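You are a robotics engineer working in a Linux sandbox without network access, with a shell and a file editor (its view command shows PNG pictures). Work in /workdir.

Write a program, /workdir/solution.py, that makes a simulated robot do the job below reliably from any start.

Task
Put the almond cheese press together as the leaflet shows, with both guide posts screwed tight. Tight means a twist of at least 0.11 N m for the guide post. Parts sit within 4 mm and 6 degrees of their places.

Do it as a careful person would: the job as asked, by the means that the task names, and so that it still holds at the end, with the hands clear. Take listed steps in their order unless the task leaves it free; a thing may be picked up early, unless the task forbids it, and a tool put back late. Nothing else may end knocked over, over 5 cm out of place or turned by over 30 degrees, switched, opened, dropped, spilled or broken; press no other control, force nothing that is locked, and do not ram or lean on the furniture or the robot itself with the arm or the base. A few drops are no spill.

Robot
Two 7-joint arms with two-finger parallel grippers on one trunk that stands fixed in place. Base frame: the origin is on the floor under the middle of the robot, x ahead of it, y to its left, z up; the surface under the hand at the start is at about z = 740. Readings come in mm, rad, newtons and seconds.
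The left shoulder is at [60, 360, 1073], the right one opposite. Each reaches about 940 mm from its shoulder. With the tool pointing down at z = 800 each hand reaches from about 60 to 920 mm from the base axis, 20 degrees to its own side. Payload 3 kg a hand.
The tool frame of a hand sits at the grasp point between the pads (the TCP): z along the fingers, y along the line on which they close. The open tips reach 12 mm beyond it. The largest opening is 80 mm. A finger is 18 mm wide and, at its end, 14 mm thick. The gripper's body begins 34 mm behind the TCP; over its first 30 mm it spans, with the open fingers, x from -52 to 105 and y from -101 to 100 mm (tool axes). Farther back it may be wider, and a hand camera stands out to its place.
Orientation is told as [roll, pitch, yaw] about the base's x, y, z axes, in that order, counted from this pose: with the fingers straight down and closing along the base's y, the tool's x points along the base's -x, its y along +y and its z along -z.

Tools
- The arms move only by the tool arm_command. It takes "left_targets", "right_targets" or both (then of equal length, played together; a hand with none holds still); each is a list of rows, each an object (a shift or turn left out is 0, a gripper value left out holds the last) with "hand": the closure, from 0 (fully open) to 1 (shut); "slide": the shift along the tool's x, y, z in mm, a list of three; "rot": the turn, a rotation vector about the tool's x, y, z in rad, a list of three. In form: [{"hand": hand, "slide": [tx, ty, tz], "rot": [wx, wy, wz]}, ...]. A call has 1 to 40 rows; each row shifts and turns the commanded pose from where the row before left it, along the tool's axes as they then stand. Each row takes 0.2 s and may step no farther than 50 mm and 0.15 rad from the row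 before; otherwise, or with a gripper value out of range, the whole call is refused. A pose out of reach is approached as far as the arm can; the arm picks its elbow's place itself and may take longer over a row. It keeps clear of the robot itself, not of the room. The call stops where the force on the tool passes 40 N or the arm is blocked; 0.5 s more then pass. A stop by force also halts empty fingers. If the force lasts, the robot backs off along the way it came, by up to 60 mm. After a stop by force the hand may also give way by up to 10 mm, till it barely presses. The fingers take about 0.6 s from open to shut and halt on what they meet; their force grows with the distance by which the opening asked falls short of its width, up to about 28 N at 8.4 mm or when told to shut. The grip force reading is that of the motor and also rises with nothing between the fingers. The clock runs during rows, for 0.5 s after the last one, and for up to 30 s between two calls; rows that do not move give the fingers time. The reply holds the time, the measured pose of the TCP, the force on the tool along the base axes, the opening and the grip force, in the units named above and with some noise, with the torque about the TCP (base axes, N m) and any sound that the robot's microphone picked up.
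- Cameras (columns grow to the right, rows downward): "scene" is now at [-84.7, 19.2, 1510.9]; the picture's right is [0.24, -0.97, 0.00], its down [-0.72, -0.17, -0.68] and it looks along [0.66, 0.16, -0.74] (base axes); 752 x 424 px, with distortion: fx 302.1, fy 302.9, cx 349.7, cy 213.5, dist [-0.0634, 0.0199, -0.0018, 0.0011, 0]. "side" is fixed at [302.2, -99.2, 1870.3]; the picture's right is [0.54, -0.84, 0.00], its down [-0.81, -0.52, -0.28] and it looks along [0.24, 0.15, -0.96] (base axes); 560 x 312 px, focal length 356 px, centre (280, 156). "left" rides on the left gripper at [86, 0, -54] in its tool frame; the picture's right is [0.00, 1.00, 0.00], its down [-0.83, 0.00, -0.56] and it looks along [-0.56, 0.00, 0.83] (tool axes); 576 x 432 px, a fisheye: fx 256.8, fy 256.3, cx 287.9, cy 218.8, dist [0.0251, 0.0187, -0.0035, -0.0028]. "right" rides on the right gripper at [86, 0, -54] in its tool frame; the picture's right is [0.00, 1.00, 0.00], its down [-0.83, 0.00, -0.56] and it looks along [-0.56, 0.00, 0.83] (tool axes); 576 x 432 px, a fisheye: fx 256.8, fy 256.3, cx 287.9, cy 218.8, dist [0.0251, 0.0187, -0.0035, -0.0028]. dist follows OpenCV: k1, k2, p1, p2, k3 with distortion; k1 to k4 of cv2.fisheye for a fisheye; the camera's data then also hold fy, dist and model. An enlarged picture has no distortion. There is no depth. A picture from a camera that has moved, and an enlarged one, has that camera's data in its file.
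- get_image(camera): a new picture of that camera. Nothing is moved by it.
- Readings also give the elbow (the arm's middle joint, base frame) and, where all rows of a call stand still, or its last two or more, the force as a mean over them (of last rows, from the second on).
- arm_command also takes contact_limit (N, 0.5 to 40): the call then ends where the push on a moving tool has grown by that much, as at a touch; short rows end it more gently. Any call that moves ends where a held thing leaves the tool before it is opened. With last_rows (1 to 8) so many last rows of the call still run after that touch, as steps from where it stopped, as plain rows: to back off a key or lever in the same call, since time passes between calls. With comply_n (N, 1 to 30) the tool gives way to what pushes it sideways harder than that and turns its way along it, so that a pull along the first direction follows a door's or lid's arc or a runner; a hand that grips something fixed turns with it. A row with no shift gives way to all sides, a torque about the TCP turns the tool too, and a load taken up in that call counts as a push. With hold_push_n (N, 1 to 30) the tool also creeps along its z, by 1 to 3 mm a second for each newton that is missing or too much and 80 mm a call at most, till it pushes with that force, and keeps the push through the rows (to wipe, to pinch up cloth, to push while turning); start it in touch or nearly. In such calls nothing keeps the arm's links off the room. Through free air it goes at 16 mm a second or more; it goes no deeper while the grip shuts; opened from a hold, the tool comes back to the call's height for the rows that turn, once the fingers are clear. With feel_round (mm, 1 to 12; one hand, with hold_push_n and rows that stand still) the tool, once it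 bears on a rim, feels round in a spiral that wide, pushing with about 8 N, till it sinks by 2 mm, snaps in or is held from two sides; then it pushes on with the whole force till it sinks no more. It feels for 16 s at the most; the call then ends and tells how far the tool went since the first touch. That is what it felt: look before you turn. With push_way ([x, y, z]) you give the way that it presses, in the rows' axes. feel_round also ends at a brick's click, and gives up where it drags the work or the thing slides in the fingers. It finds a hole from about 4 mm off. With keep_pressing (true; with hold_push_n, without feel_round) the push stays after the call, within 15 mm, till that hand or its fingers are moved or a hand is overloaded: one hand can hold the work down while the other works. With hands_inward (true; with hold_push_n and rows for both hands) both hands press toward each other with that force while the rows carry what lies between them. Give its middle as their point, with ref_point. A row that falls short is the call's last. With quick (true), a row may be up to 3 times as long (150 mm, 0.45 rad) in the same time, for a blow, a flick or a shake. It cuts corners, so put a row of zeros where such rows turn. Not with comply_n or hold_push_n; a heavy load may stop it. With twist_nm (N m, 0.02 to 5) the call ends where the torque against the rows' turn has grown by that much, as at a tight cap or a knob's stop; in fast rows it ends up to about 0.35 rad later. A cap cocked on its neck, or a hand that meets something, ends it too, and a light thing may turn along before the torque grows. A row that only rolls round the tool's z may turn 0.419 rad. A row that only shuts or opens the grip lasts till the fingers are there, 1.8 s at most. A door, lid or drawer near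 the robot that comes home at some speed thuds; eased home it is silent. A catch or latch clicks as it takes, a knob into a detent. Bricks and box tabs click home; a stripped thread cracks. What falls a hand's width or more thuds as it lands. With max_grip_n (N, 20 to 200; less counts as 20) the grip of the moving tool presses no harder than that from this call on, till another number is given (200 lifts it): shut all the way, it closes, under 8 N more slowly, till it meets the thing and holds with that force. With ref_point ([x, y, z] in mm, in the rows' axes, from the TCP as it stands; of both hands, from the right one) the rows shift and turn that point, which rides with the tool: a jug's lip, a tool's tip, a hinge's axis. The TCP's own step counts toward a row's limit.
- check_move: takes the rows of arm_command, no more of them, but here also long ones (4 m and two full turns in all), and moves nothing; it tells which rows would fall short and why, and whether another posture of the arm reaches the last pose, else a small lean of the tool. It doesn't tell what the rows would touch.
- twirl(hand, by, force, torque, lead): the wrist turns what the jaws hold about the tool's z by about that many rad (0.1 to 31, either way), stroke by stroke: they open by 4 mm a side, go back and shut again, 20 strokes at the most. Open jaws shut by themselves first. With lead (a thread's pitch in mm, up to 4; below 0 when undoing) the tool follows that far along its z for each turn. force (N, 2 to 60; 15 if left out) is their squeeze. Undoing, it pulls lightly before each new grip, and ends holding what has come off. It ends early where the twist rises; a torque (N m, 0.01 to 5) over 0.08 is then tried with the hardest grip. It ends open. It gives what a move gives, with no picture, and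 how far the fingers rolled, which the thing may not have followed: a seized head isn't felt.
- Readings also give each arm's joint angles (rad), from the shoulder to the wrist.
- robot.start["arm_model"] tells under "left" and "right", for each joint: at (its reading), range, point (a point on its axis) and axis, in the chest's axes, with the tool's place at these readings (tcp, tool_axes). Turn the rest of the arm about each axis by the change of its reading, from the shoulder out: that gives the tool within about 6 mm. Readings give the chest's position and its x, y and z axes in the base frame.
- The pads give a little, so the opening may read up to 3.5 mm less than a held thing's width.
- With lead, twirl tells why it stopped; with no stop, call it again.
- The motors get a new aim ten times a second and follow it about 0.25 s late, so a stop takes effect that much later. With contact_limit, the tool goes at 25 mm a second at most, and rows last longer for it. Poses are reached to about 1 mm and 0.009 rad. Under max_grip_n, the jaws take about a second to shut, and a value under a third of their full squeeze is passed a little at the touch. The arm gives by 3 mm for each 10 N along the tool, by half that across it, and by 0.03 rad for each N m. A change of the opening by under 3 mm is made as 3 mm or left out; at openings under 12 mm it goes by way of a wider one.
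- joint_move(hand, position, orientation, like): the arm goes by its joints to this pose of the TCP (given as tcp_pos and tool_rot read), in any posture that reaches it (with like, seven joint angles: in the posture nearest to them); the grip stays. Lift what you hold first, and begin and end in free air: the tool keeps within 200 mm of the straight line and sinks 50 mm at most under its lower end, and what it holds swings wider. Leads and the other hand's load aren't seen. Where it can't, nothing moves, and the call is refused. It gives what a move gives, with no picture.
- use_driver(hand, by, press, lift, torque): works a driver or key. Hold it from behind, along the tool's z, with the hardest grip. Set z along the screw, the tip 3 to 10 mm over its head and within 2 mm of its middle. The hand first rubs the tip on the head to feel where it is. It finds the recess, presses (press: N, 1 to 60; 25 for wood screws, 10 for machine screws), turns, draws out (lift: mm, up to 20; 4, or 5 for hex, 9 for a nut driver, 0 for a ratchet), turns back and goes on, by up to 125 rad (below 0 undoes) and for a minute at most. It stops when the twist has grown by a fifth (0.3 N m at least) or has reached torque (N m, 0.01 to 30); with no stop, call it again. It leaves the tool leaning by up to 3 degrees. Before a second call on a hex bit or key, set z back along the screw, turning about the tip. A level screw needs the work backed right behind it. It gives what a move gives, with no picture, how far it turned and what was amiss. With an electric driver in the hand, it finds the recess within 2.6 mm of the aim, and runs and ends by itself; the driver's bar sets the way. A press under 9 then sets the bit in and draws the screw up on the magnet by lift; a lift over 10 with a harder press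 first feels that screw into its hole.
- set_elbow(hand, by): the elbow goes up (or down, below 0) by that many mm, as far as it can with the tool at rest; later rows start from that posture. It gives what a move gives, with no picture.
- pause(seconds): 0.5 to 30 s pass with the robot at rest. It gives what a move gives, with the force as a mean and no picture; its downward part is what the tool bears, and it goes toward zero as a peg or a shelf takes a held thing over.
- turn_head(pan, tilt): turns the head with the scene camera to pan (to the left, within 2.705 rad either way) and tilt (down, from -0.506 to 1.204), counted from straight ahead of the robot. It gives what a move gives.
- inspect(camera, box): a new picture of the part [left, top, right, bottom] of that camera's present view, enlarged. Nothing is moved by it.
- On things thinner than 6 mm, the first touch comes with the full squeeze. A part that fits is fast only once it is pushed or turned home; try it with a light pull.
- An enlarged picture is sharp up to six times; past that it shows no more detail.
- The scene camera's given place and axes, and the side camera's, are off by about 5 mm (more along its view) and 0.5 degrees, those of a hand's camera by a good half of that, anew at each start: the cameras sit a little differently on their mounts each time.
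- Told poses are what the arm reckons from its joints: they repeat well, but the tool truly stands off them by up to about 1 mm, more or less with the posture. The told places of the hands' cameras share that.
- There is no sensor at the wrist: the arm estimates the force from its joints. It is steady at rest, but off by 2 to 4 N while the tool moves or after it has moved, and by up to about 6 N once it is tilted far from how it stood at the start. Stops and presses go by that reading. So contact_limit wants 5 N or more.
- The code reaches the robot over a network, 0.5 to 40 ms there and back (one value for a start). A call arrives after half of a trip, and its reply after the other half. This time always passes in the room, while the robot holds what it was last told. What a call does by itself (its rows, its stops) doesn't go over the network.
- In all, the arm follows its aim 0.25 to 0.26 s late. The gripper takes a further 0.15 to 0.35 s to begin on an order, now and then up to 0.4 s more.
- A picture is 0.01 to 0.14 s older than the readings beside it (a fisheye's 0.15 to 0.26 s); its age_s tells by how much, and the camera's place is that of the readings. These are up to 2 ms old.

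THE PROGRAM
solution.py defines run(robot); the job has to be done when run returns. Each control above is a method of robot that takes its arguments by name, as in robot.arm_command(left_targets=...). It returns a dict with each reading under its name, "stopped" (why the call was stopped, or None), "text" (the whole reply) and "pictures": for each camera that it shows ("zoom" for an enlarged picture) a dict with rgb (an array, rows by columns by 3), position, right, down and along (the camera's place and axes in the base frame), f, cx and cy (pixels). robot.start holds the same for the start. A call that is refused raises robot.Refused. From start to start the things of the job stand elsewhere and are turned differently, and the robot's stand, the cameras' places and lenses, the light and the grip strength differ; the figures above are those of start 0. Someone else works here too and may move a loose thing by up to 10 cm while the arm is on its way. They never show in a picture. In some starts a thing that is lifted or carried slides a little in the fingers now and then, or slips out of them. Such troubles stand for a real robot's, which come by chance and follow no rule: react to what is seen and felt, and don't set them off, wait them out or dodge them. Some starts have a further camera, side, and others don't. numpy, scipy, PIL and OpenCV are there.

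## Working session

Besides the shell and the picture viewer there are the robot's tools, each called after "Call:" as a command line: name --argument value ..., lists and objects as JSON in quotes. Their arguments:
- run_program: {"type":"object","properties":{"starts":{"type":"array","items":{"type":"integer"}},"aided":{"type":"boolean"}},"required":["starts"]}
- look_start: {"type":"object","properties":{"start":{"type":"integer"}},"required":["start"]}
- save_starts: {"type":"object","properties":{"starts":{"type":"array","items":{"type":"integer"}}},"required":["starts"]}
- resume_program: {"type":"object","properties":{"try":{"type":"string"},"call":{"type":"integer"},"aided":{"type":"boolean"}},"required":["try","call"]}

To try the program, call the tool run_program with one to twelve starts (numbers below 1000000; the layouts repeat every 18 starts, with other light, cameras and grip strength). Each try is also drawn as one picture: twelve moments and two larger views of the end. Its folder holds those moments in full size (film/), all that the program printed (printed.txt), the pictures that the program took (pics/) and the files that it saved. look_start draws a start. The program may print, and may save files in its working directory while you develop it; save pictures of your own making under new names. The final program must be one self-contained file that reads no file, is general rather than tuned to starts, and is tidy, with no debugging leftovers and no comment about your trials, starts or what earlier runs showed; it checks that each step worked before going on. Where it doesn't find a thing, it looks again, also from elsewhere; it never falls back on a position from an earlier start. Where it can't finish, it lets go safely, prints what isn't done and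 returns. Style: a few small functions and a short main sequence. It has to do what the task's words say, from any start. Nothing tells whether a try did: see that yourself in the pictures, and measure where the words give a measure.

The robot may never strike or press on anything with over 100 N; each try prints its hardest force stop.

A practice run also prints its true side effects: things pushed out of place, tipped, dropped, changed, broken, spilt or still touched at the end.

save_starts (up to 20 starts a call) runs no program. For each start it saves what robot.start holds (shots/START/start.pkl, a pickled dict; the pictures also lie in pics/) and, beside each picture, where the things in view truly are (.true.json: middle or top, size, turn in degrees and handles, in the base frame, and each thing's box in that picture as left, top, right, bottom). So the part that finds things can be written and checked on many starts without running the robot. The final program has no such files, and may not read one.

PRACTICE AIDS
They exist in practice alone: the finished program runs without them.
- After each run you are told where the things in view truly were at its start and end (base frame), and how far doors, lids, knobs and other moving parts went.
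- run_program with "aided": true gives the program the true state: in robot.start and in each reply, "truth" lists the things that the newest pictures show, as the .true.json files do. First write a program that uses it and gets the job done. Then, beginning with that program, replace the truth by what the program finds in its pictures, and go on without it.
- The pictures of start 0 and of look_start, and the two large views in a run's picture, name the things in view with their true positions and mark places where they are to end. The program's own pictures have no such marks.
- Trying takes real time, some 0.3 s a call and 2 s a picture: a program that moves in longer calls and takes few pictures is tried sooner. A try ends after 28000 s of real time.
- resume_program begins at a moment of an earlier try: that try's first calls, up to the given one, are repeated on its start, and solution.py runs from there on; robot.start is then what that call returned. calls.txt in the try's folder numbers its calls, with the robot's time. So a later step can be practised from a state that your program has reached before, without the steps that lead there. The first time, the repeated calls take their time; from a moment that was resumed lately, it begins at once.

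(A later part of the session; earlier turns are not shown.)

```bash
cd /workdir/dev; ls; wc -l *.py; cat build.sh; cat a_geom.py
```

```text
a_geom.py
b_vision.py
base0.py
build.sh
bundle.pkl
bundle.py
c_find.py
common.py
d_arm.py
e1.py
e2.py
e3.py
e4.py
e_cell.py
ev.sh
f_plan.py
g_job.py
mont.py
old
old2
ortho.py
q.sh
show.py
t_cal.py
t_col.py
t_det.py
t_dims.py
t_lay.py
t_lie.py
t_model.py
t_plan.py
x1.py
x2.py
z_cfg.py
z_dev.py
   229 a_geom.py
   152 b_vision.py
    63 base0.py
    92 bundle.py
   198 c_find.py
    18 common.py
   132 d_arm.py
    30 e1.py
    44 e2.py
    26 e3.py
    14 e4.py
   203 e_cell.py
   107 f_plan.py
   302 g_job.py
    11 mont.py
    37 ortho.py
    10 show.py
    26 t_cal.py
    32 t_col.py
    31 t_det.py
    32 t_dims.py
    10 t_lay.py
    28 t_lie.py
    25 t_model.py
    31 t_plan.py
    21 x1.py
    19 x2.py
     3 z_cfg.py
   154 z_dev.py
  2080 total
#!/bin/bash
# usage: build.sh [extra files]
cd /workdir/dev; cat a_geom.py b_vision.py c_find.py d_arm.py e_cell.py f_plan.py g_job.py "$@" > ../solution.py; python3 -m py_compile ../solution.py && wc -l ../solution.py
"""Assemble the almond cheese press: posts, tray, moulds, followers, board, weights, tie bar.

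Every part is a model of upright prisms. The models are matched to the pictures to find,
grip, seat and check the parts, and they keep the hands clear of everything else.
Lengths are in mm, angles in rad, poses are 4x4 matrices in the robot's base frame.
"""
import copy
import itertools
from collections import namedtuple
from contextlib import suppress
from functools import lru_cache

import cv2
import numpy as np
from numpy.linalg import inv, norm
from scipy.ndimage import uniform_filter
from scipy.optimize import least_squares
from scipy.spatial import Delaunay, cKDTree
from scipy.spatial.transform import Rotation

TABLE = 740.0


class Trouble(Exception):
    """A step did not go as planned."""


# ---------------------------------------------------------------- geometry

def pose(x=0.0, y=0.0, z=0.0, yaw=0.0, pitch=0.0, roll=0.0):
    T = np.eye(4)
    T[:3, :3] = Rotation.from_euler("xyz", [roll, pitch, yaw]).as_matrix()
    T[:3, 3] = x, y, z
    return T


def twist(v):
    """The pose made of a shift v[:3] and a rotation vector v[3:]."""
    T = np.eye(4)
    T[:3, :3] = Rotation.from_rotvec(v[3:]).as_matrix()
    T[:3, 3] = v[:3]
    return T


def carry(T, points):
    return points @ T[:3, :3].T + T[:3, 3]


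def heading(T):
    return np.arctan2(T[1, 0], T[0, 0])


def lean(T):
    return np.arccos(np.clip(T[2, 2], -1, 1))


def lifted(T, height):
    return pose(z=height) @ T


def wrap(angle):
    return (angle + np.pi) % (2 * np.pi) - np.pi


Prism = namedtuple("Prism", "length width low high corner x y", defaults=(6.0, 0.0, 0.0))


def rod(diameter, low, high, x=0.0):
    return Prism(diameter, diameter, low, high, diameter / 2, x)


def pair(diameter, low, high, x):
    return [rod(diameter, low, high, x), rod(diameter, low, high, -x)]


SOLIDS = {
    "base": [Prism(244, 112, 0, 26), Prism(170, 97.4, 26, 30.6), *pair(8, 26, 37.5, 100), *pair(6, 30, 39, 100)],
    "post": [rod(20, 0, 149.5), rod(17, 140, 151), rod(12, 151, 167), rod(8, 160, 169)],
    "tray": [Prism(153, 78.6, 0, 24, 7.2)],
    "mould": [rod(58, 0, 55)],
    "follower": [rod(49, 1.5, 10.5), rod(46, 5, 12), rod(24, 12, 74), rod(22, 70, 75)],
    "board": [Prism(240, 52, 0, 16), *pair(10, 16, 40.5, 48), *pair(7, 30, 42, 48)],
    "weight": [rod(54, 0, 31)],
    "bar": [Prism(232, 30, 0, 16)],
    "stand": [Prism(120, 60, 0, 14)],
    "leaflet": [Prism(420, 303, -4, 0, 0.5, 0, 151.5)],
}
# Cavities and, where they have no height, mere lines on the surface.
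HOLES = {
    "base": [Prism(155.5, 81.5, 26, 30.6, 0.5)],
    "post": [rod(20, 10, 10)],
    "tray": [Prism(148, 73.6, 3, 24, 4.5), *pair(60, 4.5, 4.5, 38), *pair(63, 9, 9, 38)],
    "mould": [rod(53, 4, 55), rod(50, 52, 52)],
    "board": pair(22, 0, 16, 100),
    "weight": [rod(14.5, 0, 31), rod(11.2, 29, 29)],
    "bar": pair(13, 0, 16, 100),
}


class Thing:
    def __init__(self, kind, T, solids=None):
        self.kind, self.T = kind, T
        self.solids, self.holes = solids or SOLIDS[kind], HOLES.get(kind, [])

    def at(self, T):
        return Thing(self.kind, T, self.solids)

    @property
    def xy(self):
        return self.T[:2, 3]

    @property
    def middle(self):
        return carry(self.T, np.array([0, 0, max(s.high for s in self.solids) / 2]))

    def distance(self, points):
        """Signed distance of the points from the thing's surface."""
        p = carry(inv(self.T), points)
        best = np.full(len(p), np.inf)
        for s in self.solids:
            u = np.abs(p[:, 0] - s.x) - s.length / 2 + s.corner
            v = np.abs(p[:, 1] - s.y) - s.width / 2 + s.corner
            side = np.hypot(np.maximum(u, 0), np.maximum(v, 0)) + np.minimum(np.maximum(u, v), 0) - s.corner
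            end = np.maximum(s.low - p[:, 2], p[:, 2] - s.high)
            best = np.minimum(best, np.hypot(np.maximum(side, 0), np.maximum(end, 0))
                              + np.minimum(np.maximum(side, end), 0))
        return best

    def hides(self, points, eye, margin):
        """Whether the thing, grown by margin, lies between each point and the eye."""
        p, e = carry(inv(self.T), points), carry(inv(self.T), eye)
        start, step = p @ FACES.T, (e - p) @ FACES.T + 1e-9

        def within(bounds):
            t = (bounds - start) / step
            return np.where(step < 0, t, 0).max(1).clip(0), np.where(step > 0, t, 1).min(1).clip(max=1)

        voids = [within(extent(s) + 0.4 + abs(margin * FACES[:, 2])) for s in self.holes if s.low < s.high]
        hidden = np.zeros(len(p), bool)
        for enter, leave in (within(extent(s) + margin) for s in self.solids):
            hidden |= (enter < leave) & ~np.any([(a <= enter) & (b >= leave) for a, b in voids], axis=0)
        return hidden

    def bottom(self):
        """The height of the thing's lowest point."""
        return self.T[2, 3] - max(breadth(s, -self.T[2, :3]) for s in self.solids)

    def surface(self):
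        return carry(self.T, np.vstack([skin(s) for s in self.solids]))

    def core(self):
        """Forty points spread through the thing, a little under its surface."""
        points = self.surface()
        points = points[np.linspace(0, len(points) - 1, 40).astype(int)]
        return points + 0.15 * (points.mean(0) - points)


FACES = np.array([[np.cos(a), np.sin(a), 0] for a in np.arange(32) * np.pi / 16] + [[0, 0, 1], [0, 0, -1]])


def breadth(s, way):
    """How far a prism reaches along a direction."""
    x, y, z = way
    return (x * s.x + y * s.y + max(z * s.low, z * s.high) + s.corner * np.hypot(x, y)
            + abs(x) * (s.length / 2 - s.corner) + abs(y) * (s.width / 2 - s.corner))


@lru_cache(None)
def extent(s):
    return np.array([breadth(s, way) for way in FACES])


@lru_cache(None)
def outline(s, spacing=4.0):
    """Points round a prism's cross section, in order, with their outward normals."""
    points, normals = [], []
    half = np.array([s.length, s.width]) / 2 - s.corner
    arc = max(2, round(s.corner * np.pi / 2 / spacing), 0 if half.any() or spacing > 4 else 6)
    corners = half * [[1, 1], [-1, 1], [-1, -1], [1, -1], [1, 1]]
    for k, (a, b) in enumerate(zip(corners, corners[1:])):
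        count = round(norm(b - a) / spacing / 1.5)
        angles = np.pi / 2 * (k + np.r_[(np.arange(arc) + 0.5) / arc, np.ones(count)])
        share = np.r_[np.zeros(arc), (np.arange(count) + 0.5) / max(count, 1)]
        normals.append(np.c_[np.cos(angles), np.sin(angles), 0 * angles])
        points.append(np.c_[a + share[:, None] * (b - a) + [s.x, s.y], 0 * share] + s.corner * normals[-1])
    return np.vstack(points), np.vstack(normals)


@lru_cache(None)
def skin(s):
    """Points about 12 mm apart on a prism's surface."""
    ring = outline(s, 9.0)[0]
    levels = np.linspace(s.low, s.high, 2 + int((s.high - s.low) / 14))
    across = [mid + np.linspace(-0.5, 0.5, 2 + int(size / 14))[1:-1] * size
              for mid, size in ((s.x, s.length), (s.y, s.width))]
    caps = np.array(list(itertools.product(*across, (s.low, s.high)))).reshape(-1, 3)
    return np.vstack([ring + [0, 0, z] for z in levels] + [caps])


def edges(things, eye, others=()):
    """The points of the things' edges and silhouettes that the eye sees, with their directions."""
    points, ways = [], []
    for thing in things:
        e = carry(inv(thing.T), eye)
        p, w = [], []
        for s in thing.solids + thing.holes:
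            ring, normals = outline(s)
            for z in (s.high,) if s in thing.holes else (s.low, s.high):
                p.append(ring + [0, 0, z])
                w.append(np.cross([0, 0, 1], normals))
        for s in thing.solids:
            ring, normals = outline(s)
            facing = ((e - ring) * normals).sum(1)
            levels = np.arange(s.low + 2, s.high - 1, 3.0)[:, None] * [0, 0, 1]
            for i in np.flatnonzero(facing * np.roll(facing, 1) < 0):
                share = facing[i] / (facing[i] - facing[i - 1])
                bulge = s.corner * (1 / norm((normals[i] + normals[i - 1]) / 2) - 1) * 4 * share * (1 - share)
                p.append(ring[i] + share * (ring[i - 1] - ring[i]) + bulge * normals[i] + levels)
                w.append(0 * levels + [0, 0, 1])
        points.append(carry(thing.T, np.vstack(p)))
        ways.append(np.vstack(w) @ thing.T[:3, :3].T)
    points, ways = np.vstack(points), np.vstack(ways)
    for group, margin in ((things, -0.35), (others, 2.0)):
        for thing in group:
            seen = ~thing.hides(points, eye, margin)
            points, ways = points[seen], ways[seen]
    return points, ways
```

```bash
cd /workdir/dev; cat b_vision.py c_find.py
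```

```text
# ---------------------------------------------------------------- pictures

def camera_pose(pic):
    T = np.eye(4)
    T[:3, :3] = Rotation.from_matrix(np.array([pic["right"], pic["down"], pic["along"]]).T).as_matrix()
    T[:3, 3] = pic["position"]
    return T


def pixels(pic, camera, points):
    """Where points appear in a picture with the lens of pic, taken from the pose camera."""
    x, y, z = np.moveaxis(carry(inv(camera), points), -1, 0)
    if pic.get("model") == "fisheye":
        radius = np.hypot(x, y) + 1e-9
        angle = np.arctan2(radius, z)
        scale = angle * np.polyval([*pic["dist"][::-1], 1], angle ** 2) / radius
    else:
        scale = 1 / np.maximum(z, 1.0)
        if "dist" in pic:
            scale = scale * np.polyval([*pic["dist"][1::-1], 1], (x * x + y * y) * scale ** 2)
    return np.stack([pic["f"] * x * scale + pic["cx"], pic.get("fy", pic["f"]) * y * scale + pic["cy"]], -1)


def sample(image, uv):
    """Interpolated values of an image at a 2-D array of pixels, 0 outside it."""
    uv = uv.astype(np.float32)
    return np.concatenate([cv2.remap(image, part, None, cv2.INTER_LINEAR)
                           for part in np.array_split(uv, 1 + len(uv) // 30000)])


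OPPONENT = np.array([[1 / 3, 1 / 3, 1 / 3], [2, -2, 0], [0.5, 0.5, -1]], np.float32)


class View:
    """A picture, the pose of its camera and the robot's own parts that may block it."""

    def __init__(self, pic, correction=np.eye(4), blockers=()):
        self.pic, self.T, self.blockers = pic, camera_pose(pic) @ correction, list(blockers)
        self.eye = self.T[:3, 3]
        logs = np.log(pic["rgb"].astype(np.float32) + 20)
        self.colour = cv2.GaussianBlur(logs @ OPPONENT.T, (0, 0), 1.0)
        gx, gy = (cv2.Sobel(self.colour, -1, *d, scale=1 / 8) for d in ((1, 0), (0, 1)))
        strength = np.sqrt((gx * gx + gy * gy).sum(2, keepdims=True))
        doubled = np.dstack([(gx * gx - gy * gy).sum(2), 2 * (gx * gy).sum(2)])
        self.orientation = doubled / (strength ** 2 + 0.035 ** 2)

    def pixels(self, points):
        return pixels(self.pic, self.T, points)

    def pixel_size(self, points):
        return norm(points - self.eye, axis=-1) / self.pic["f"]

    def contains(self, uv):
        size = np.array(self.colour.shape[1::-1])
        lens = size[0] / 2 if self.pic.get("model") == "fisheye" else np.inf
        return ((uv > 3) & (uv < size - 4)).all(-1) & (norm(uv - size / 2, axis=-1) < lens)

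    def edges(self, things, others=(), spacing=4.0):
        """Visible edge points so many pixels apart, their pixels and the edges' normals in the picture."""
        points, ways = edges(things, self.eye, self.blockers + list(others))
        uv = self.pixels(points)
        along = self.pixels(points + 0.1 * ways) - uv
        normals = along[:, ::-1] * [1, -1] / (norm(along, axis=1, keepdims=True) + 1e-9)
        keep = np.flatnonzero(self.contains(uv))
        keep = keep[np.unique(uv[keep] // spacing @ [1, 1e6], return_index=True)[1]]
        return points[keep], uv[keep], normals[keep]

    def agreement(self, uv, normals, blur):
        """For each row of pixels: how well the picture's edges run the way the model's do."""
        field = cv2.GaussianBlur(self.orientation, (0, 0), max(blur, 0.3))
        x, y = normals.T
        return (sample(field, uv) * np.c_[x * x - y * y, 2 * x * y]).sum(2).mean(1)

    def match(self, things, others, radius):
        """For each visible edge point: its normal, the nearest clear edge along it, and if there is one."""
        points, uv, normals = self.edges(things, others)
        if len(points) == 0:
            return points, normals, uv, np.zeros(0, bool)
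        steps = np.linspace(-1, 1, 41)
        span = np.maximum(radius / self.pixel_size(points), 2.0)
        line = uv[:, None] + (span[:, None] * steps)[..., None] * normals[:, None]
        half = 0.8 * normals[:, None]
        change = norm(sample(self.colour, line + half) - sample(self.colour, line - half), axis=2)
        peaks = np.pad((change[:, 1:-1] >= change[:, :-2]) & (change[:, 1:-1] > change[:, 2:]), ((0, 0), (1, 1)))
        merit = change * peaks * np.exp(-steps ** 2)
        return points, normals, line[np.arange(len(uv)), merit.argmax(1)], merit.max(1) > 0.03


def shifted(things, move):
    return [t.at(move @ t.T) for t in things]


def search(views, things, frame, grid, others=(), step=1.5):
    """The move, among the twists of the grid about frame, that lays the things best on the pictures."""
    turns, scores = Rotation.from_rotvec(grid[:, 3:]).as_matrix(), -1e-9 * norm(grid, axis=1)
    for view in views:
        points, _, normals = view.edges(things, others)
        if len(points) >= 10:
            keep = slice(None, None, 1 + len(points) * len(views) // 200)
            moved = carry(inv(frame), points[keep]) @ turns.transpose(0, 2, 1) + grid[:, None, :3]
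            blur = 0.5 * step / view.pixel_size(points).mean()
            scores += view.agreement(view.pixels(carry(frame, moved)), normals[keep], blur)
    return frame @ twist(grid[scores.argmax()]) @ inv(frame)


def grid_of(*axes):
    """All twists with each component within (limit, step), or 0 where the axis is given as 0."""
    ranges = [np.arange(-a[0], a[0] + 1e-6, a[1]) if a else [0.0] for a in axes]
    return np.array(list(itertools.product(*ranges)))


def refine(views, things, frame, sigma, others=(), radii=(2.5, 1.2, 0.7), mount=np.zeros(6)):
    """Fit a rigid group of things to the pictures' edges.

    sigma and mount tell how far the group (about frame) and the camera may be off.
    Returns the group's move, the camera's correction and the share of the edges that were found.
    """
    scale, x = np.r_[sigma, mount], np.zeros(12)

    def unpack(x):
        return frame @ twist(x[:6] * scale[:6]) @ inv(frame), twist(x[6:] * scale[6:])

    for radius in radii:
        move, fix = unpack(x)
        found = [View.match(corrected(v, fix), shifted(things, move), others, radius) for v in views]
        back = inv(move)

        def gaps(x):
            move, fix = unpack(x)
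            return np.concatenate([((pixels(v.pic, v.T @ fix, carry(move @ back, p)) - hit) * n).sum(1)
                                   * v.pixel_size(p) for v, (p, n, hit, _) in zip(views, found)])

        valid = np.concatenate([f[3] for f in found])
        if valid.sum() < 10:
            return np.eye(4), np.eye(4), 0.0
        start, gap = x, gaps(x)
        slope = np.array([(gaps(x + 1e-3 * e) - gap) * 1e3 if s else 0 * gap for e, s in zip(np.eye(12), scale)]).T
        for _ in range(5):
            error = gap + slope @ (x - start)
            weight = valid / (1 + (4 * error / radius) ** 2) * 600 * len(views) / len(gap)
            x = x - np.linalg.solve(slope.T @ (weight[:, None] * slope) + np.eye(12), slope.T @ (weight * error) + x)
    size = np.concatenate([v.pixel_size(f[0]) for v, f in zip(views, found)])
    return *unpack(x), float(np.mean(valid & (np.abs(gaps(x)) < np.maximum(0.4, 0.8 * size))))


def corrected(view, fix):
    other = copy.copy(view)
    other.T = view.T @ fix
    other.eye = other.T[:3, 3]
    return other


# ---------------------------------------------------------------- finding things

COUNT = {"base": 1, "leaflet": 1, "board": 1, "bar": 1, "stand": 1, "post": 2, "tray": 1,
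         "mould": 2, "follower": 2, "weight": 2}
ROUND = ("post", "mould", "follower", "weight")
REVERSIBLE = ("weight", "bar")
# Bounds on (brightness, redness), both counted from the table's green.
WOOD, PALE = ((-0.7, 0.42), (1.5, 1.2)), ((-0.4, 0.11), (2.0, 0.42))
COLOURS = {"leaflet": PALE, "tray": PALE, "mould": PALE,
           "follower": ((-1.5, 0.38), (0.2, 1.2)), "weight": ((-2.0, 0.06), (-0.1, 0.42))}
AREA = np.array(list(itertools.product(np.arange(260, 1021, 5.0), np.arange(-500, 701, 5.0), [0.0])))


def tint(view):
    """Brightness and redness of each pixel, counted from the table's green."""
    uv = view.pixels(AREA[::13] + [0, 0, TABLE])
    seen = sample(view.colour, uv[view.contains(uv), None])[:, 0]
    seen = seen[seen[:, 0] > 3.6]
    green = np.median(seen[seen[:, 1] <= np.percentile(seen[:, 1], 50)], axis=0)
    return (view.colour - green)[..., :2]


def colouring(view, kind):
    low, high = COLOURS.get(kind, WOOD)
    colour = tint(view)
    return ((colour > low) & (colour < high)).all(2)


def silhouettes(view, things):
    mask = np.zeros(view.colour.shape[:2], np.uint8)
    for thing in things:
        for s in thing.solids:
            uv = view.pixels(carry(thing.T, skin(s))).clip(-3000, 3000)
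            cv2.fillConvexPoly(mask, cv2.convexHull(np.int32(uv.round())), 1)
    return mask


def guesses(view, model, known):
    """Rough poses in which a model may lie about, from its colour and its edges: (score, pose)."""
    coloured = cv2.blur(np.float32(colouring(view, model.kind) & (silhouettes(view, known) == 0)), (5, 5))
    turns = range(-110, -69, 2) if model.kind == "leaflet" else [0] if model.kind in ROUND else range(0, 180, 4)
    for yaw in np.radians(turns):
        points, cells = carry(pose(yaw=yaw), model.core()), AREA
        for probes, share in ((points.mean(0, keepdims=True), 0.2), (points[::5], 0.4), (points, 0.55)):
            if len(cells):
                cells = cells[sample(coloured, view.pixels(cells[:, None] + probes)).mean(1) > share]
        patches = (cells[:, :2] // 70) @ [100, 1]
        for patch in np.unique(patches):
            near = cells[patches == patch]
            middle = near.mean(0)
            rim, _, normals = view.edges([model.at(pose(*middle, yaw) @ model.T)])
            if len(rim) > 20:
                keep = slice(None, None, 1 + len(rim) // 120)
                scores = view.agreement(view.pixels(rim[keep] + (near - middle)[:, None]), normals[keep],
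                                        2.0 / view.pixel_size(middle + model.T[:3, 3]))
                yield scores.max(), pose(*near[scores.argmax()], yaw) @ model.T


def settle(view, things, others, reach=6.0, turn=0.05):
    """The level move that fits resting things to the picture."""
    frame = pose(*things[0].T[:3, 3])
    step = max(1.5, reach / 20)
    turning = len(things) > 1 or things[0].kind not in ROUND or lean(things[0].T) > 0.1
    grid = grid_of((reach, step), (reach, step), 0, 0, 0, turning and (turn, min(turn, step / 100)))
    rough = search([view], things, frame, grid, others, step)
    fine = refine([view], shifted(things, rough), rough @ frame, [3, 3, 1, 0, 0, 0.03 * turning],
                  others, (1.5 * step, 1.2, 0.7))[0]
    return lifted(fine @ rough, -fine[2, 3])


def in_sight(view, things, others):
    """The share of the things' edges that nothing else hides."""
    return len(view.edges(things, others, 0.01)[0]) / len(edges(things, view.eye)[0])


def likeness(view, things, others):
    """How well the picture shows the things, from about 0 (not at all) to 1."""
    _, uv, normals = view.edges(things, others)
    share = in_sight(view, things, others)
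    return view.agreement(uv[None], normals, 0.7)[0] * share ** 0.3 if share > 0.2 else 0.0


def follow(view, things, others, reach, turn=0.05):
    """The move to where the picture shows the resting things, or None if it doesn't show them."""
    move = settle(view, things, others, reach, turn)
    return move if likeness(view, shifted(things, move), others) > 0.35 else None


def overlap(a, b):
    return a.distance(b.core()).min() < -3 or b.distance(a.core()).min() < -3


def confirm(candidates, known):
    """Those of the candidates (view, thing) that the pictures bear out, fitted, the best first."""
    fits, found = [], []
    for view, thing in candidates:
        thing = thing.at(settle(view, [thing], known) @ thing.T)
        fits.append((likeness(view, [thing], known), thing))
    for score, thing in sorted(fits, key=lambda fit: -fit[0]):
        if score > 0.42 and not any(overlap(thing, other) for other in known + found):
            found.append(thing)
    return found


def detect(views, kind, known):
    """The things of a kind that stand on the table and are not among the known ones."""
    rest = pose(z=TABLE + 2, roll=np.radians(60)) if kind == "leaflet" else pose(z=TABLE)
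    candidates = []
    for view in views:
        best = []
        for _, T in sorted(guesses(view, Thing(kind, rest), known), key=lambda guess: -guess[0]):
            if len(best) < 5 and all(norm((T - other)[:2] * [150, 0, 150, 1]) > 14 for other in best):
                best.append(T)
        candidates += [(view, Thing(kind, T)) for T in best]
    return confirm(candidates, known)


def attitudes(kind):
    """The ways in which a fallen part may be turned: (roll, pitch, yaw) in degrees."""
    yaws = np.arange(0, 360, 5)
    if kind in ROUND:
        return np.array(list(itertools.product([0], np.arange(0, 181, 7.5), yaws)))
    return np.array(list(itertools.product(np.arange(0, 181, 22.5), np.arange(-45, 46, 7.5), yaws)))


def sketches(views, kind, place, known):
    """Rough poses, of all sorts, in which a part would fill the unexplained patches of its colour."""
    cells = np.stack(np.mgrid[-240:241:5, -240:241:5, -20:241:5], -1) + np.r_[place, TABLE]
    filled = np.zeros(cells.shape[:3], np.float32)
    for view in views:
        coloured = colouring(view, kind)
        evidence = np.where(silhouettes(view, known), 0.3 * coloured, 2.0 * coloured - 1)
        filled += sample(np.float32(evidence), view.pixels(cells.reshape(-1, cells.shape[2], 3))).reshape(filled.shape)
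    filled[cells[..., 2] <= TABLE] = -len(views)
    starts = np.argsort(uniform_filter(filled, 3), axis=None)[-1000:]
    core = Thing(kind, np.eye(4)).core()
    middle, strides, best = core.mean(0), np.array(filled.strides) // filled.itemsize, {}
    for angles in attitudes(kind):
        T = pose(0, 0, 0, *np.radians(angles[::-1])) @ pose(*-middle)
        scores = filled.take(starts[:, None] + np.int32(np.round(carry(T, core) / 5)) @ strides, mode="wrap").mean(1)
        score = scores.max() + 0.1 * (angles[:2] % 90 == 0).all()
        sort = tuple(np.round(2 * T[:3, 2]))
        if sort not in best or score > best[sort][0]:
            best[sort] = score, pose(*cells.reshape(-1, 3)[starts[scores.argmax()]]) @ T
    return [Thing(kind, T) for _, T in sorted(best.values(), key=lambda fit: -fit[0])[:40]]


def polish(views, thing, others, step):
    """A thing fitted to the pictures in all six degrees of freedom, from some steps off: (likeness, thing)."""
    squares = ((thing.core() - thing.middle) @ thing.T[:3, :3]) ** 2
    unit = np.r_[1, 1, 1, 1 / np.sqrt(squares.sum(1, keepdims=True) - squares).mean(0)]
    scatter = np.random.default_rng(0).normal(size=(1500, 6)) * unit
    for size in (step, step / 2):
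        frame = pose(*thing.middle - thing.T[:3, 3]) @ thing.T
        thing = thing.at(search(views, [thing], frame, size * scatter, others, size) @ thing.T)
    thing = thing.at(refine(views, [thing], frame, 2 * step * unit, others, (step, step / 2))[0] @ thing.T)
    return np.mean([likeness(view, [thing], others) for view in views]), thing


def righted(thing):
    """The thing with its frame as upright as its symmetry allows, and level or on the table if it nearly is."""
    T = thing.T
    if thing.kind in REVERSIBLE and T[2, 2] < 0:
        T = T @ pose(z=thing.solids[0].high, roll=np.pi)
    if thing.kind in ROUND:
        T = pose(*T[:3, 3], np.arctan2(T[1, 2], T[0, 2]), lean(T))
    if lean(T) < 0.06:
        T = pose(*T[:3, 3], heading(T))
    gap = thing.at(T).bottom() - TABLE
    return thing.at(lifted(T, -gap) if gap < 3 else T)


def locate(views, kind, place, known, clues):
    """The part that lies near a place in whatever pose, even on other things, or None."""
    known = [t for t in known if t.distance(np.r_[place, TABLE][None]) < 350]
    things = sketches(views, kind, place, known) + clues
    for step, keep in ((5, 10), (3, 3), (1.5, 1)):
        fits = sorted((polish(views, thing, known, step) for thing in things), key=lambda fit: -fit[0])
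        things = [thing for _, thing in fits[:keep]]
    return righted(things[0]) if fits[0][0] > 0.35 else None


def chart(views, known):
    """The cells of bare table, and points that fill whatever else stands on it."""
    cells = AREA[(AREA[:, :2] % 10 == 0).all(1)] + [0, 0, TABLE]
    columns = cells[:, None] + np.arange(0, 131, 10)[:, None] * [0, 0, 1]
    bare, odd = np.zeros(len(cells), bool), np.zeros(columns.shape[:2], bool)
    for view in views:
        colour, uv = tint(view), view.pixels(columns)
        green = cv2.medianBlur(np.uint8((np.abs(colour[..., 1]) < 0.11) & (colour[..., 0] < 0.6)), 5)
        explained = cv2.dilate(silhouettes(view, known), np.ones((11, 11)))
        bare |= sample(np.float32(green), uv)[:, 0] > 0.5
        odd |= sample(np.float32((green | explained) == 0), uv) > 0.5
    top = Delaunay(cells[bare, :2])
    inside = np.all([top.find_simplex(cells[:, :2] + d) >= 0 for d in ((20, 0), (-20, 0), (0, -20))], axis=0)
    return cells[bare], columns[np.logical_and.accumulate(odd, axis=1) & inside[:, None]]
```

```bash
cd /workdir/dev; cat d_arm.py e_cell.py
```

```text
# ---------------------------------------------------------------- one arm

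# A hand pose has z up and the camera toward -x when the fingers point down; FLIP gives the tool frame.
FLIP = np.diag([-1.0, 1.0, -1.0, 1.0])
PALM = [Prism(48, 204, 34, 145), Prism(24, 34, 47, 85, 1.0, 40)]
BODY = PALM + [Prism(34, 24, 52, 87, 1.0, -89), Prism(50, 10, 70, 100, 1.0, -50), rod(92, 100, 260)]


def fingers(opening):
    return [Prism(18, thick, low, high, 1.0, 0.0, side * (opening + thick) / 2)
            for side in (-1, 1) for thick, low, high in ((14, -12, 9), (20, 9, 16), (27, 16, 34))]


class Arm:
    def __init__(self, robot, side):
        self.robot, self.side, self.sign = robot, side, 1 if side == "left" else -1
        self.shoulder = np.array([60, 360 * self.sign, 1073])
        self.home = pose(330, 710 * self.sign, 1100, 0.6 * self.sign)
        self.load = self.hold = self.way = None
        self.read(robot.start)
        self.lens = robot.start["pictures"][side]
        self.mount = inv(self.T) @ camera_pose(self.lens)
        self.correction = np.eye(4)

    def read(self, reply):
        self.T = pose(*reply[self.side + "_tcp_pos"], *reply[self.side + "_tool_rot"][::-1])
        self.opening = reply[self.side + "_grip_width"]
        if self.load:
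            self.load.T = self.T @ self.hold
        return reply

    def call(self, control, **arguments):
        """Use one of the robot's controls; returns why it was stopped, or None."""
        try:
            return self.read(getattr(self.robot, control)(**arguments))["stopped"]
        except self.robot.Refused as refusal:
            raise Trouble(f"the {self.side} arm refused: {refusal}") from None

    def command(self, rows, **options):
        for k in range(0, len(rows), 40):
            stopped = self.call("arm_command", **{self.side + "_targets": rows[k:k + 40]}, **options)
            if stopped:
                return stopped
        return None

    def wrist(self, T):
        """Where the wrist lies, in the hand's axes, with the hand at T."""
        toward = carry(inv(T), self.shoulder)[:2]
        return np.r_[88 * toward / norm(toward), 207]

    def roll(self, T):
        """How far the last joint is from the middle of its range, with the hand at T."""
        x, y, _ = self.wrist(T)
        return wrap(np.arctan2(y, -x) + self.sign * np.pi / 4)

    def stretch(self, T):
        return norm(carry(T, self.wrist(T)) - self.shoulder)

    def bend(self, T):
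        """How far the hand at T is bent from the forearm with the elbow up: (sideways, inward)."""
        x, y, z = carry(T, self.wrist(T)) - self.shoulder
        span = norm([x, y, z])
        dip = np.arccos(min(1, (span ** 2 + 47600) / (786 * span))) + 0.21 - np.arcsin(z / span)
        return T[:3, 2] @ pose(yaw=np.arctan2(y, x), pitch=dip)[:3, 1:3]

    def reaches(self, T):
        sideways, inward = self.bend(T)
        return (290 < self.stretch(T) < 706 and abs(self.roll(T)) < 2.6
                and inward > (0.12 if abs(sideways) > 0.1 else -0.3))

    def path(self, start, goal, step, turn=0.13):
        """Poses along the straight line, turning the way that keeps the last joint in its range."""
        ends = []
        for T in (start, goal):
            roll, pitch, yaw = Rotation.from_matrix(T[:3, :3]).as_euler("xyz")
            x, y, _ = T[:3, 3] - self.shoulder
            expected = np.arctan2(y, x) - self.sign * np.pi / 4 + self.roll(T)
            ends.append(np.r_[T[:3, 3], expected + wrap(yaw - expected), pitch, roll])
        change = ends[1] - ends[0]
        count = int(max(norm(change[:3]) / step, norm(change[3:]) / turn)) + 1
        return [pose(*p) for p in np.linspace(*ends, count + 1)]

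    def go(self, goal, step, **options):
        """One straight move; rows count in tenths of a mm and a degree, so each makes up for the last."""
        rows, aim = [], self.T @ FLIP
        for T in self.path(self.T, goal, step)[1:]:
            change = inv(aim) @ T @ FLIP
            slide = change[:3, 3].round(1)
            turn = np.radians(Rotation.from_matrix(change[:3, :3]).as_rotvec(degrees=True).round(1))
            rows.append({"slide": slide.tolist(), "rot": turn.tolist()})
            aim = aim @ twist(np.r_[slide, turn])
        return self.command(rows, **options)

    def move(self, goal, within=3.0):
        """Move through free air till the hand is that near to the goal."""
        for _ in range(4):
            off = inv(goal) @ self.T
            if norm(off[:3, 3]) + 100 * Rotation.from_matrix(off[:3, :3]).magnitude() < within:
                return
            stopped = self.go(goal, 35.0)
            if stopped:
                raise Trouble(f"the {self.side} hand was stopped: {stopped}")
        if norm(goal[:3, 3] - self.T[:3, 3]) > 3:
            raise Trouble(f"the {self.side} hand fell short")

    def lower(self, goal):
        """Go down gently to the goal or to a touch."""
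        self.go(goal, 3.0, contact_limit=7)

    def aim(self, T):
        """The pose that brings the load's foot to T with the hand turned as it now is."""
        return pose(*(T - self.T @ self.hold)[:3, 3]) @ self.T

    def holds(self):
        return self.load is not None and self.opening > 1.2

    def grip(self, opening):
        self.command([{"hand": float(np.clip(1 - opening / 80, 0, 1))}])

    def look(self, things=(), margin=16):
        """A picture from the hand's camera, enlarged on the things if there are any."""
        self.command([{}])
        if things:
            uv = pixels(self.lens, self.T @ self.mount, np.vstack([t.surface() for t in things]))
            box = np.r_[uv.min(0) - margin, uv.max(0) + margin].clip([90, 10, 110, 30], [466, 390, 486, 410])
            pic = self.robot.inspect(camera=self.side, box=[int(b) for b in box])["pictures"]["zoom"]
        else:
            pic = self.robot.get_image(camera=self.side)["pictures"][self.side]
        return View(pic, self.correction, [Thing("hand", self.T @ pose(z=5), PALM),
                                           Thing("hand", self.T, fingers(self.opening + 5))])


# ---------------------------------------------------------------- the work place

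class Cell:
    """The robot and what it knows of the table."""

    def __init__(self, robot):
        self.robot = robot
        self.arms = [Arm(robot, "left"), Arm(robot, "right")]
        self.press, self.loose, self.clues = [], [], []
        self.bare = self.clutter = np.zeros((0, 3))
        self.correction, self.surveyed = np.eye(4), False

    def others(self, *things):
        return [t for t in self.press + self.loose if t not in things]

    def obstacles(self, *without):
        return np.vstack([self.clutter] + [t.surface() for t in self.others(*without)])

    def lose(self, part, *poses):
        """Forget where a part is, and keep as clues where it was and may be."""
        (self.loose if part in self.loose else self.press).remove(part)
        self.clues += [part.at(T) for T in (part.T, *poses)]


def clearance(thing, points):
    """How far a thing is from the points and from the table."""
    near = points[norm(points[:, :2] - thing.xy, axis=1) < 280]
    return thing.distance(near).min(initial=thing.bottom() - TABLE)


def body(arm, T):
    return Thing("hand", T, BODY + [Prism(130, 130, 140, 280, 65.0, *arm.wrist(T)[:2])])


def routes(arm, goal):
    """Ways up, across and down to the goal, the lowest first: direct, bowed, or turning with a level hand."""
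    for height in np.arange(min(arm.T[2, 3], goal[2, 3]), 1151, 15):
        ends = [lifted(T, max(0, height - T[2, 3])) for T in (arm.T, goal)]
        yield ends
        x, y = (goal - arm.T)[:2, 3]
        for bow in (-130, 130) if arm.load else ():
            middle = np.array_split(arm.path(*ends, 25.0), 2)[1][0]
            yield [ends[0], pose(*bow * np.array([-y, x]) / (norm([x, y]) + 1)) @ middle, ends[1]]
        if max(map(lean, ends)) > 0.1:
            yield [ends[0], *(pose(520, 150 * arm.sign, T[2, 3], heading(T)) for T in ends), ends[1]]


def travel(cell, arm, goal):
    """Go to the goal no higher than the hand and its load need to stay clear, the other arm aside."""
    for other in cell.arms:
        if other is not arm and norm(other.T[:3, 3] - other.home[:3, 3]) > 20:
            travel(cell, other, other.home)
    points = cell.obstacles(arm.load)

    def clear(T):
        moving = [body(arm, T), Thing("hand", T, fingers(arm.opening))]
        if arm.load:
            moving.append(arm.load.at(T @ arm.hold))
        return all(clearance(thing, points) > 20 for thing in moving)

    def passable(stops, *tests):
        poses = [T for a, b in zip(stops, stops[1:]) for T in arm.path(a, b, 25.0, 0.2)]
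        return all(test(T) for test in tests for T in poses)

    for tests in ((arm.reaches, clear), (clear,)):
        for stops in routes(arm, goal):
            if passable(stops, *tests):
                for T in (*stops, goal):
                    arm.move(T)
                return
    raise Trouble(f"the {arm.side} hand has no free way")


def scene_views(cell):
    """With the arms aside: the head's whole picture and two enlarged halves of the table."""
    for arm in cell.arms:
        travel(cell, arm, arm.home)
    whole = cell.robot.get_image(camera="scene")["pictures"]["scene"]
    pics = [whole]
    for span in ((-470, 180), (0, 640)):
        uv = pixels(whole, camera_pose(whole), np.array([[x, y, z] for x, z in ((300, 740), (980, 840)) for y in span]))
        box = np.r_[uv.min(0), uv.max(0)].clip(0, whole["rgb"].shape[1::-1] * 2)
        pics.append(cell.robot.inspect(camera="scene", box=[int(b) for b in box])["pictures"]["zoom"])
    return [View(pic, cell.correction) for pic in pics]


def look_round(cell, arm, thing):
    """Pictures of a thing from several sides and heights, as far as the hand reaches."""
    x, y = thing.xy - arm.shoulder[:2]
    views = []
    for turn, height in ((0, 1080), (-1.5, 990), (-0.7, 1040), (0, 990), (0.7, 1040), (1.5, 990)):
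        for back in range(0, 241, 30):
            T = pose(*thing.xy, height, np.arctan2(y, x)) @ pose(-back, yaw=turn) @ pose(-150)
            if arm.reaches(T):
                travel(cell, arm, T)
                views.append(arm.look([thing]))
                break
    if not views:
        raise Trouble(f"the {arm.side} camera cannot get near")
    return views


def align(views, base, sigma, mount):
    """Fit the base and a camera's mount together: first to where each view alone shows it, then to the edges."""
    points = base.core()
    seen = [view.pixels(carry(settle(view, [base], [], 40, 0.06), points)) for view in views]

    def gaps(x):
        moved = carry(base.T @ twist(x[:6] * sigma) @ inv(base.T), points)
        return np.r_[x, np.ravel([pixels(v.pic, v.T @ twist(x[6:] * mount), moved) - uv
                                  for v, uv in zip(views, seen)]) / 10]

    x = least_squares(gaps, np.zeros(12), loss="soft_l1", f_scale=0.5).x
    base.T, rough = base.T @ twist(x[:6] * sigma), twist(x[6:] * mount)
    move, fix, quality = refine([corrected(v, rough) for v in views], [base], base.T, sigma, [], (3, 2, 1.2, 0.7), mount)
    if quality < 0.5:
        raise Trouble("the pictures of the base do not agree")
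    base.T = move @ base.T
    return rough @ fix


def find_base(cell, views):
    """Find the base in the head's pictures, or else from above with a hand."""
    found = detect(views, "base", [])
    for arm in cell.arms:
        if not found:
            travel(cell, arm, pose(520, 150 * arm.sign, 1100))
            found = detect([arm.look()], "base", [])
    if not found:
        raise Trouble("the base is not to be seen")
    return found[0]


def calibrate(cell):
    """Find the base, and from it how the three cameras truly sit."""
    for arm in cell.arms:
        arm.move(lifted(arm.T, max(0, 1080 - arm.T[2, 3])))
        arm.move(arm.home)
    cell.robot.turn_head(pan=0.12, tilt=0.82)
    _, *halves = scene_views(cell)
    base = find_base(cell, halves)
    for arm in cell.arms[::-1]:
        views = look_round(cell, arm, base.at(base.T @ np.diag([1.3, 1.6, 1, 1])))
        arm.correction = arm.correction @ align(views, base, [30, 30, 0, 0, 0, 0.05], [3, 3, 4] + [0.007] * 3)
    view = max(halves, key=lambda v: in_sight(v, [base], []))
    cell.correction = cell.correction @ align([view], base, [0] * 6, [5, 5, 10] + [0.01] * 3)
    cell.press = [base]


def move_press(cell, move):
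    for thing in cell.press:
        thing.T = move @ thing.T


def find_press(cell, views):
    """Follow the press, which may have been pushed aside."""
    view = max(views, key=lambda v: in_sight(v, cell.press, []))
    wide = settle(view, cell.press, [], 120, 0.6)
    moves = [settle(view, shifted(cell.press, move), [], 9, 0.06) @ move for move in (np.eye(4), wide)]
    score, move = max(((likeness(view, shifted(cell.press, m), []), m) for m in moves), key=lambda fit: fit[0])
    if score < 0.3:
        raise Trouble("the press is not to be seen")
    move_press(cell, move)


def hunt(cell, kind):
    """Look from close by for a part that may lie in any way, first where it was last."""
    clues = [t for t in cell.clues if t.kind == kind]
    last = (clues + cell.press)[0].xy
    places = [np.array(p) for p in itertools.product((450, 750), (-280, -20, 240, 500))]
    for place in [last] + sorted(places, key=lambda p: norm(p - last)):
        arm = min(cell.arms, key=lambda a: norm(a.shoulder[:2] - place))
        views = look_round(cell, arm, Thing("area", pose(*place, TABLE), [rod(380, 0, 60)]))
        part = locate(views, kind, place, cell.others(), clues)
        if part:
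            return part
    raise Trouble(f"a {kind} is nowhere to be seen")


def survey(cell):
    """Find the press and all loose things anew: with the head, and what that misses with the hands."""
    whole, *halves = scene_views(cell)
    find_press(cell, halves)
    known = list(cell.press)
    for kind, count in COUNT.items():
        count -= sum(t.kind == kind for t in known)
        views = [whole] if kind == "leaflet" else halves
        hints = [t for t in cell.loose if t.kind == kind]
        if kind == "post":
            hints += [Thing(kind, t.T @ pose(x, 0, 14)) for t in known if t.kind == "stand" for x in (-32, 32)]
        found = confirm(itertools.product(views, hints), known)
        if len(found) < count and not any(t.kind == kind for t in cell.clues):
            found += detect(views, kind, known + found)
        known += found[:count]
    cell.loose = known[len(cell.press):]
    cell.bare, cell.clutter = chart(halves, known)
    for kind in HOLDS:
        while sum(t.kind == kind for t in cell.others()) < COUNT[kind]:
            cell.loose.append(hunt(cell, kind))
            cell.bare, cell.clutter = chart(halves, cell.others())
    cell.clues, cell.surveyed = [], True
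```

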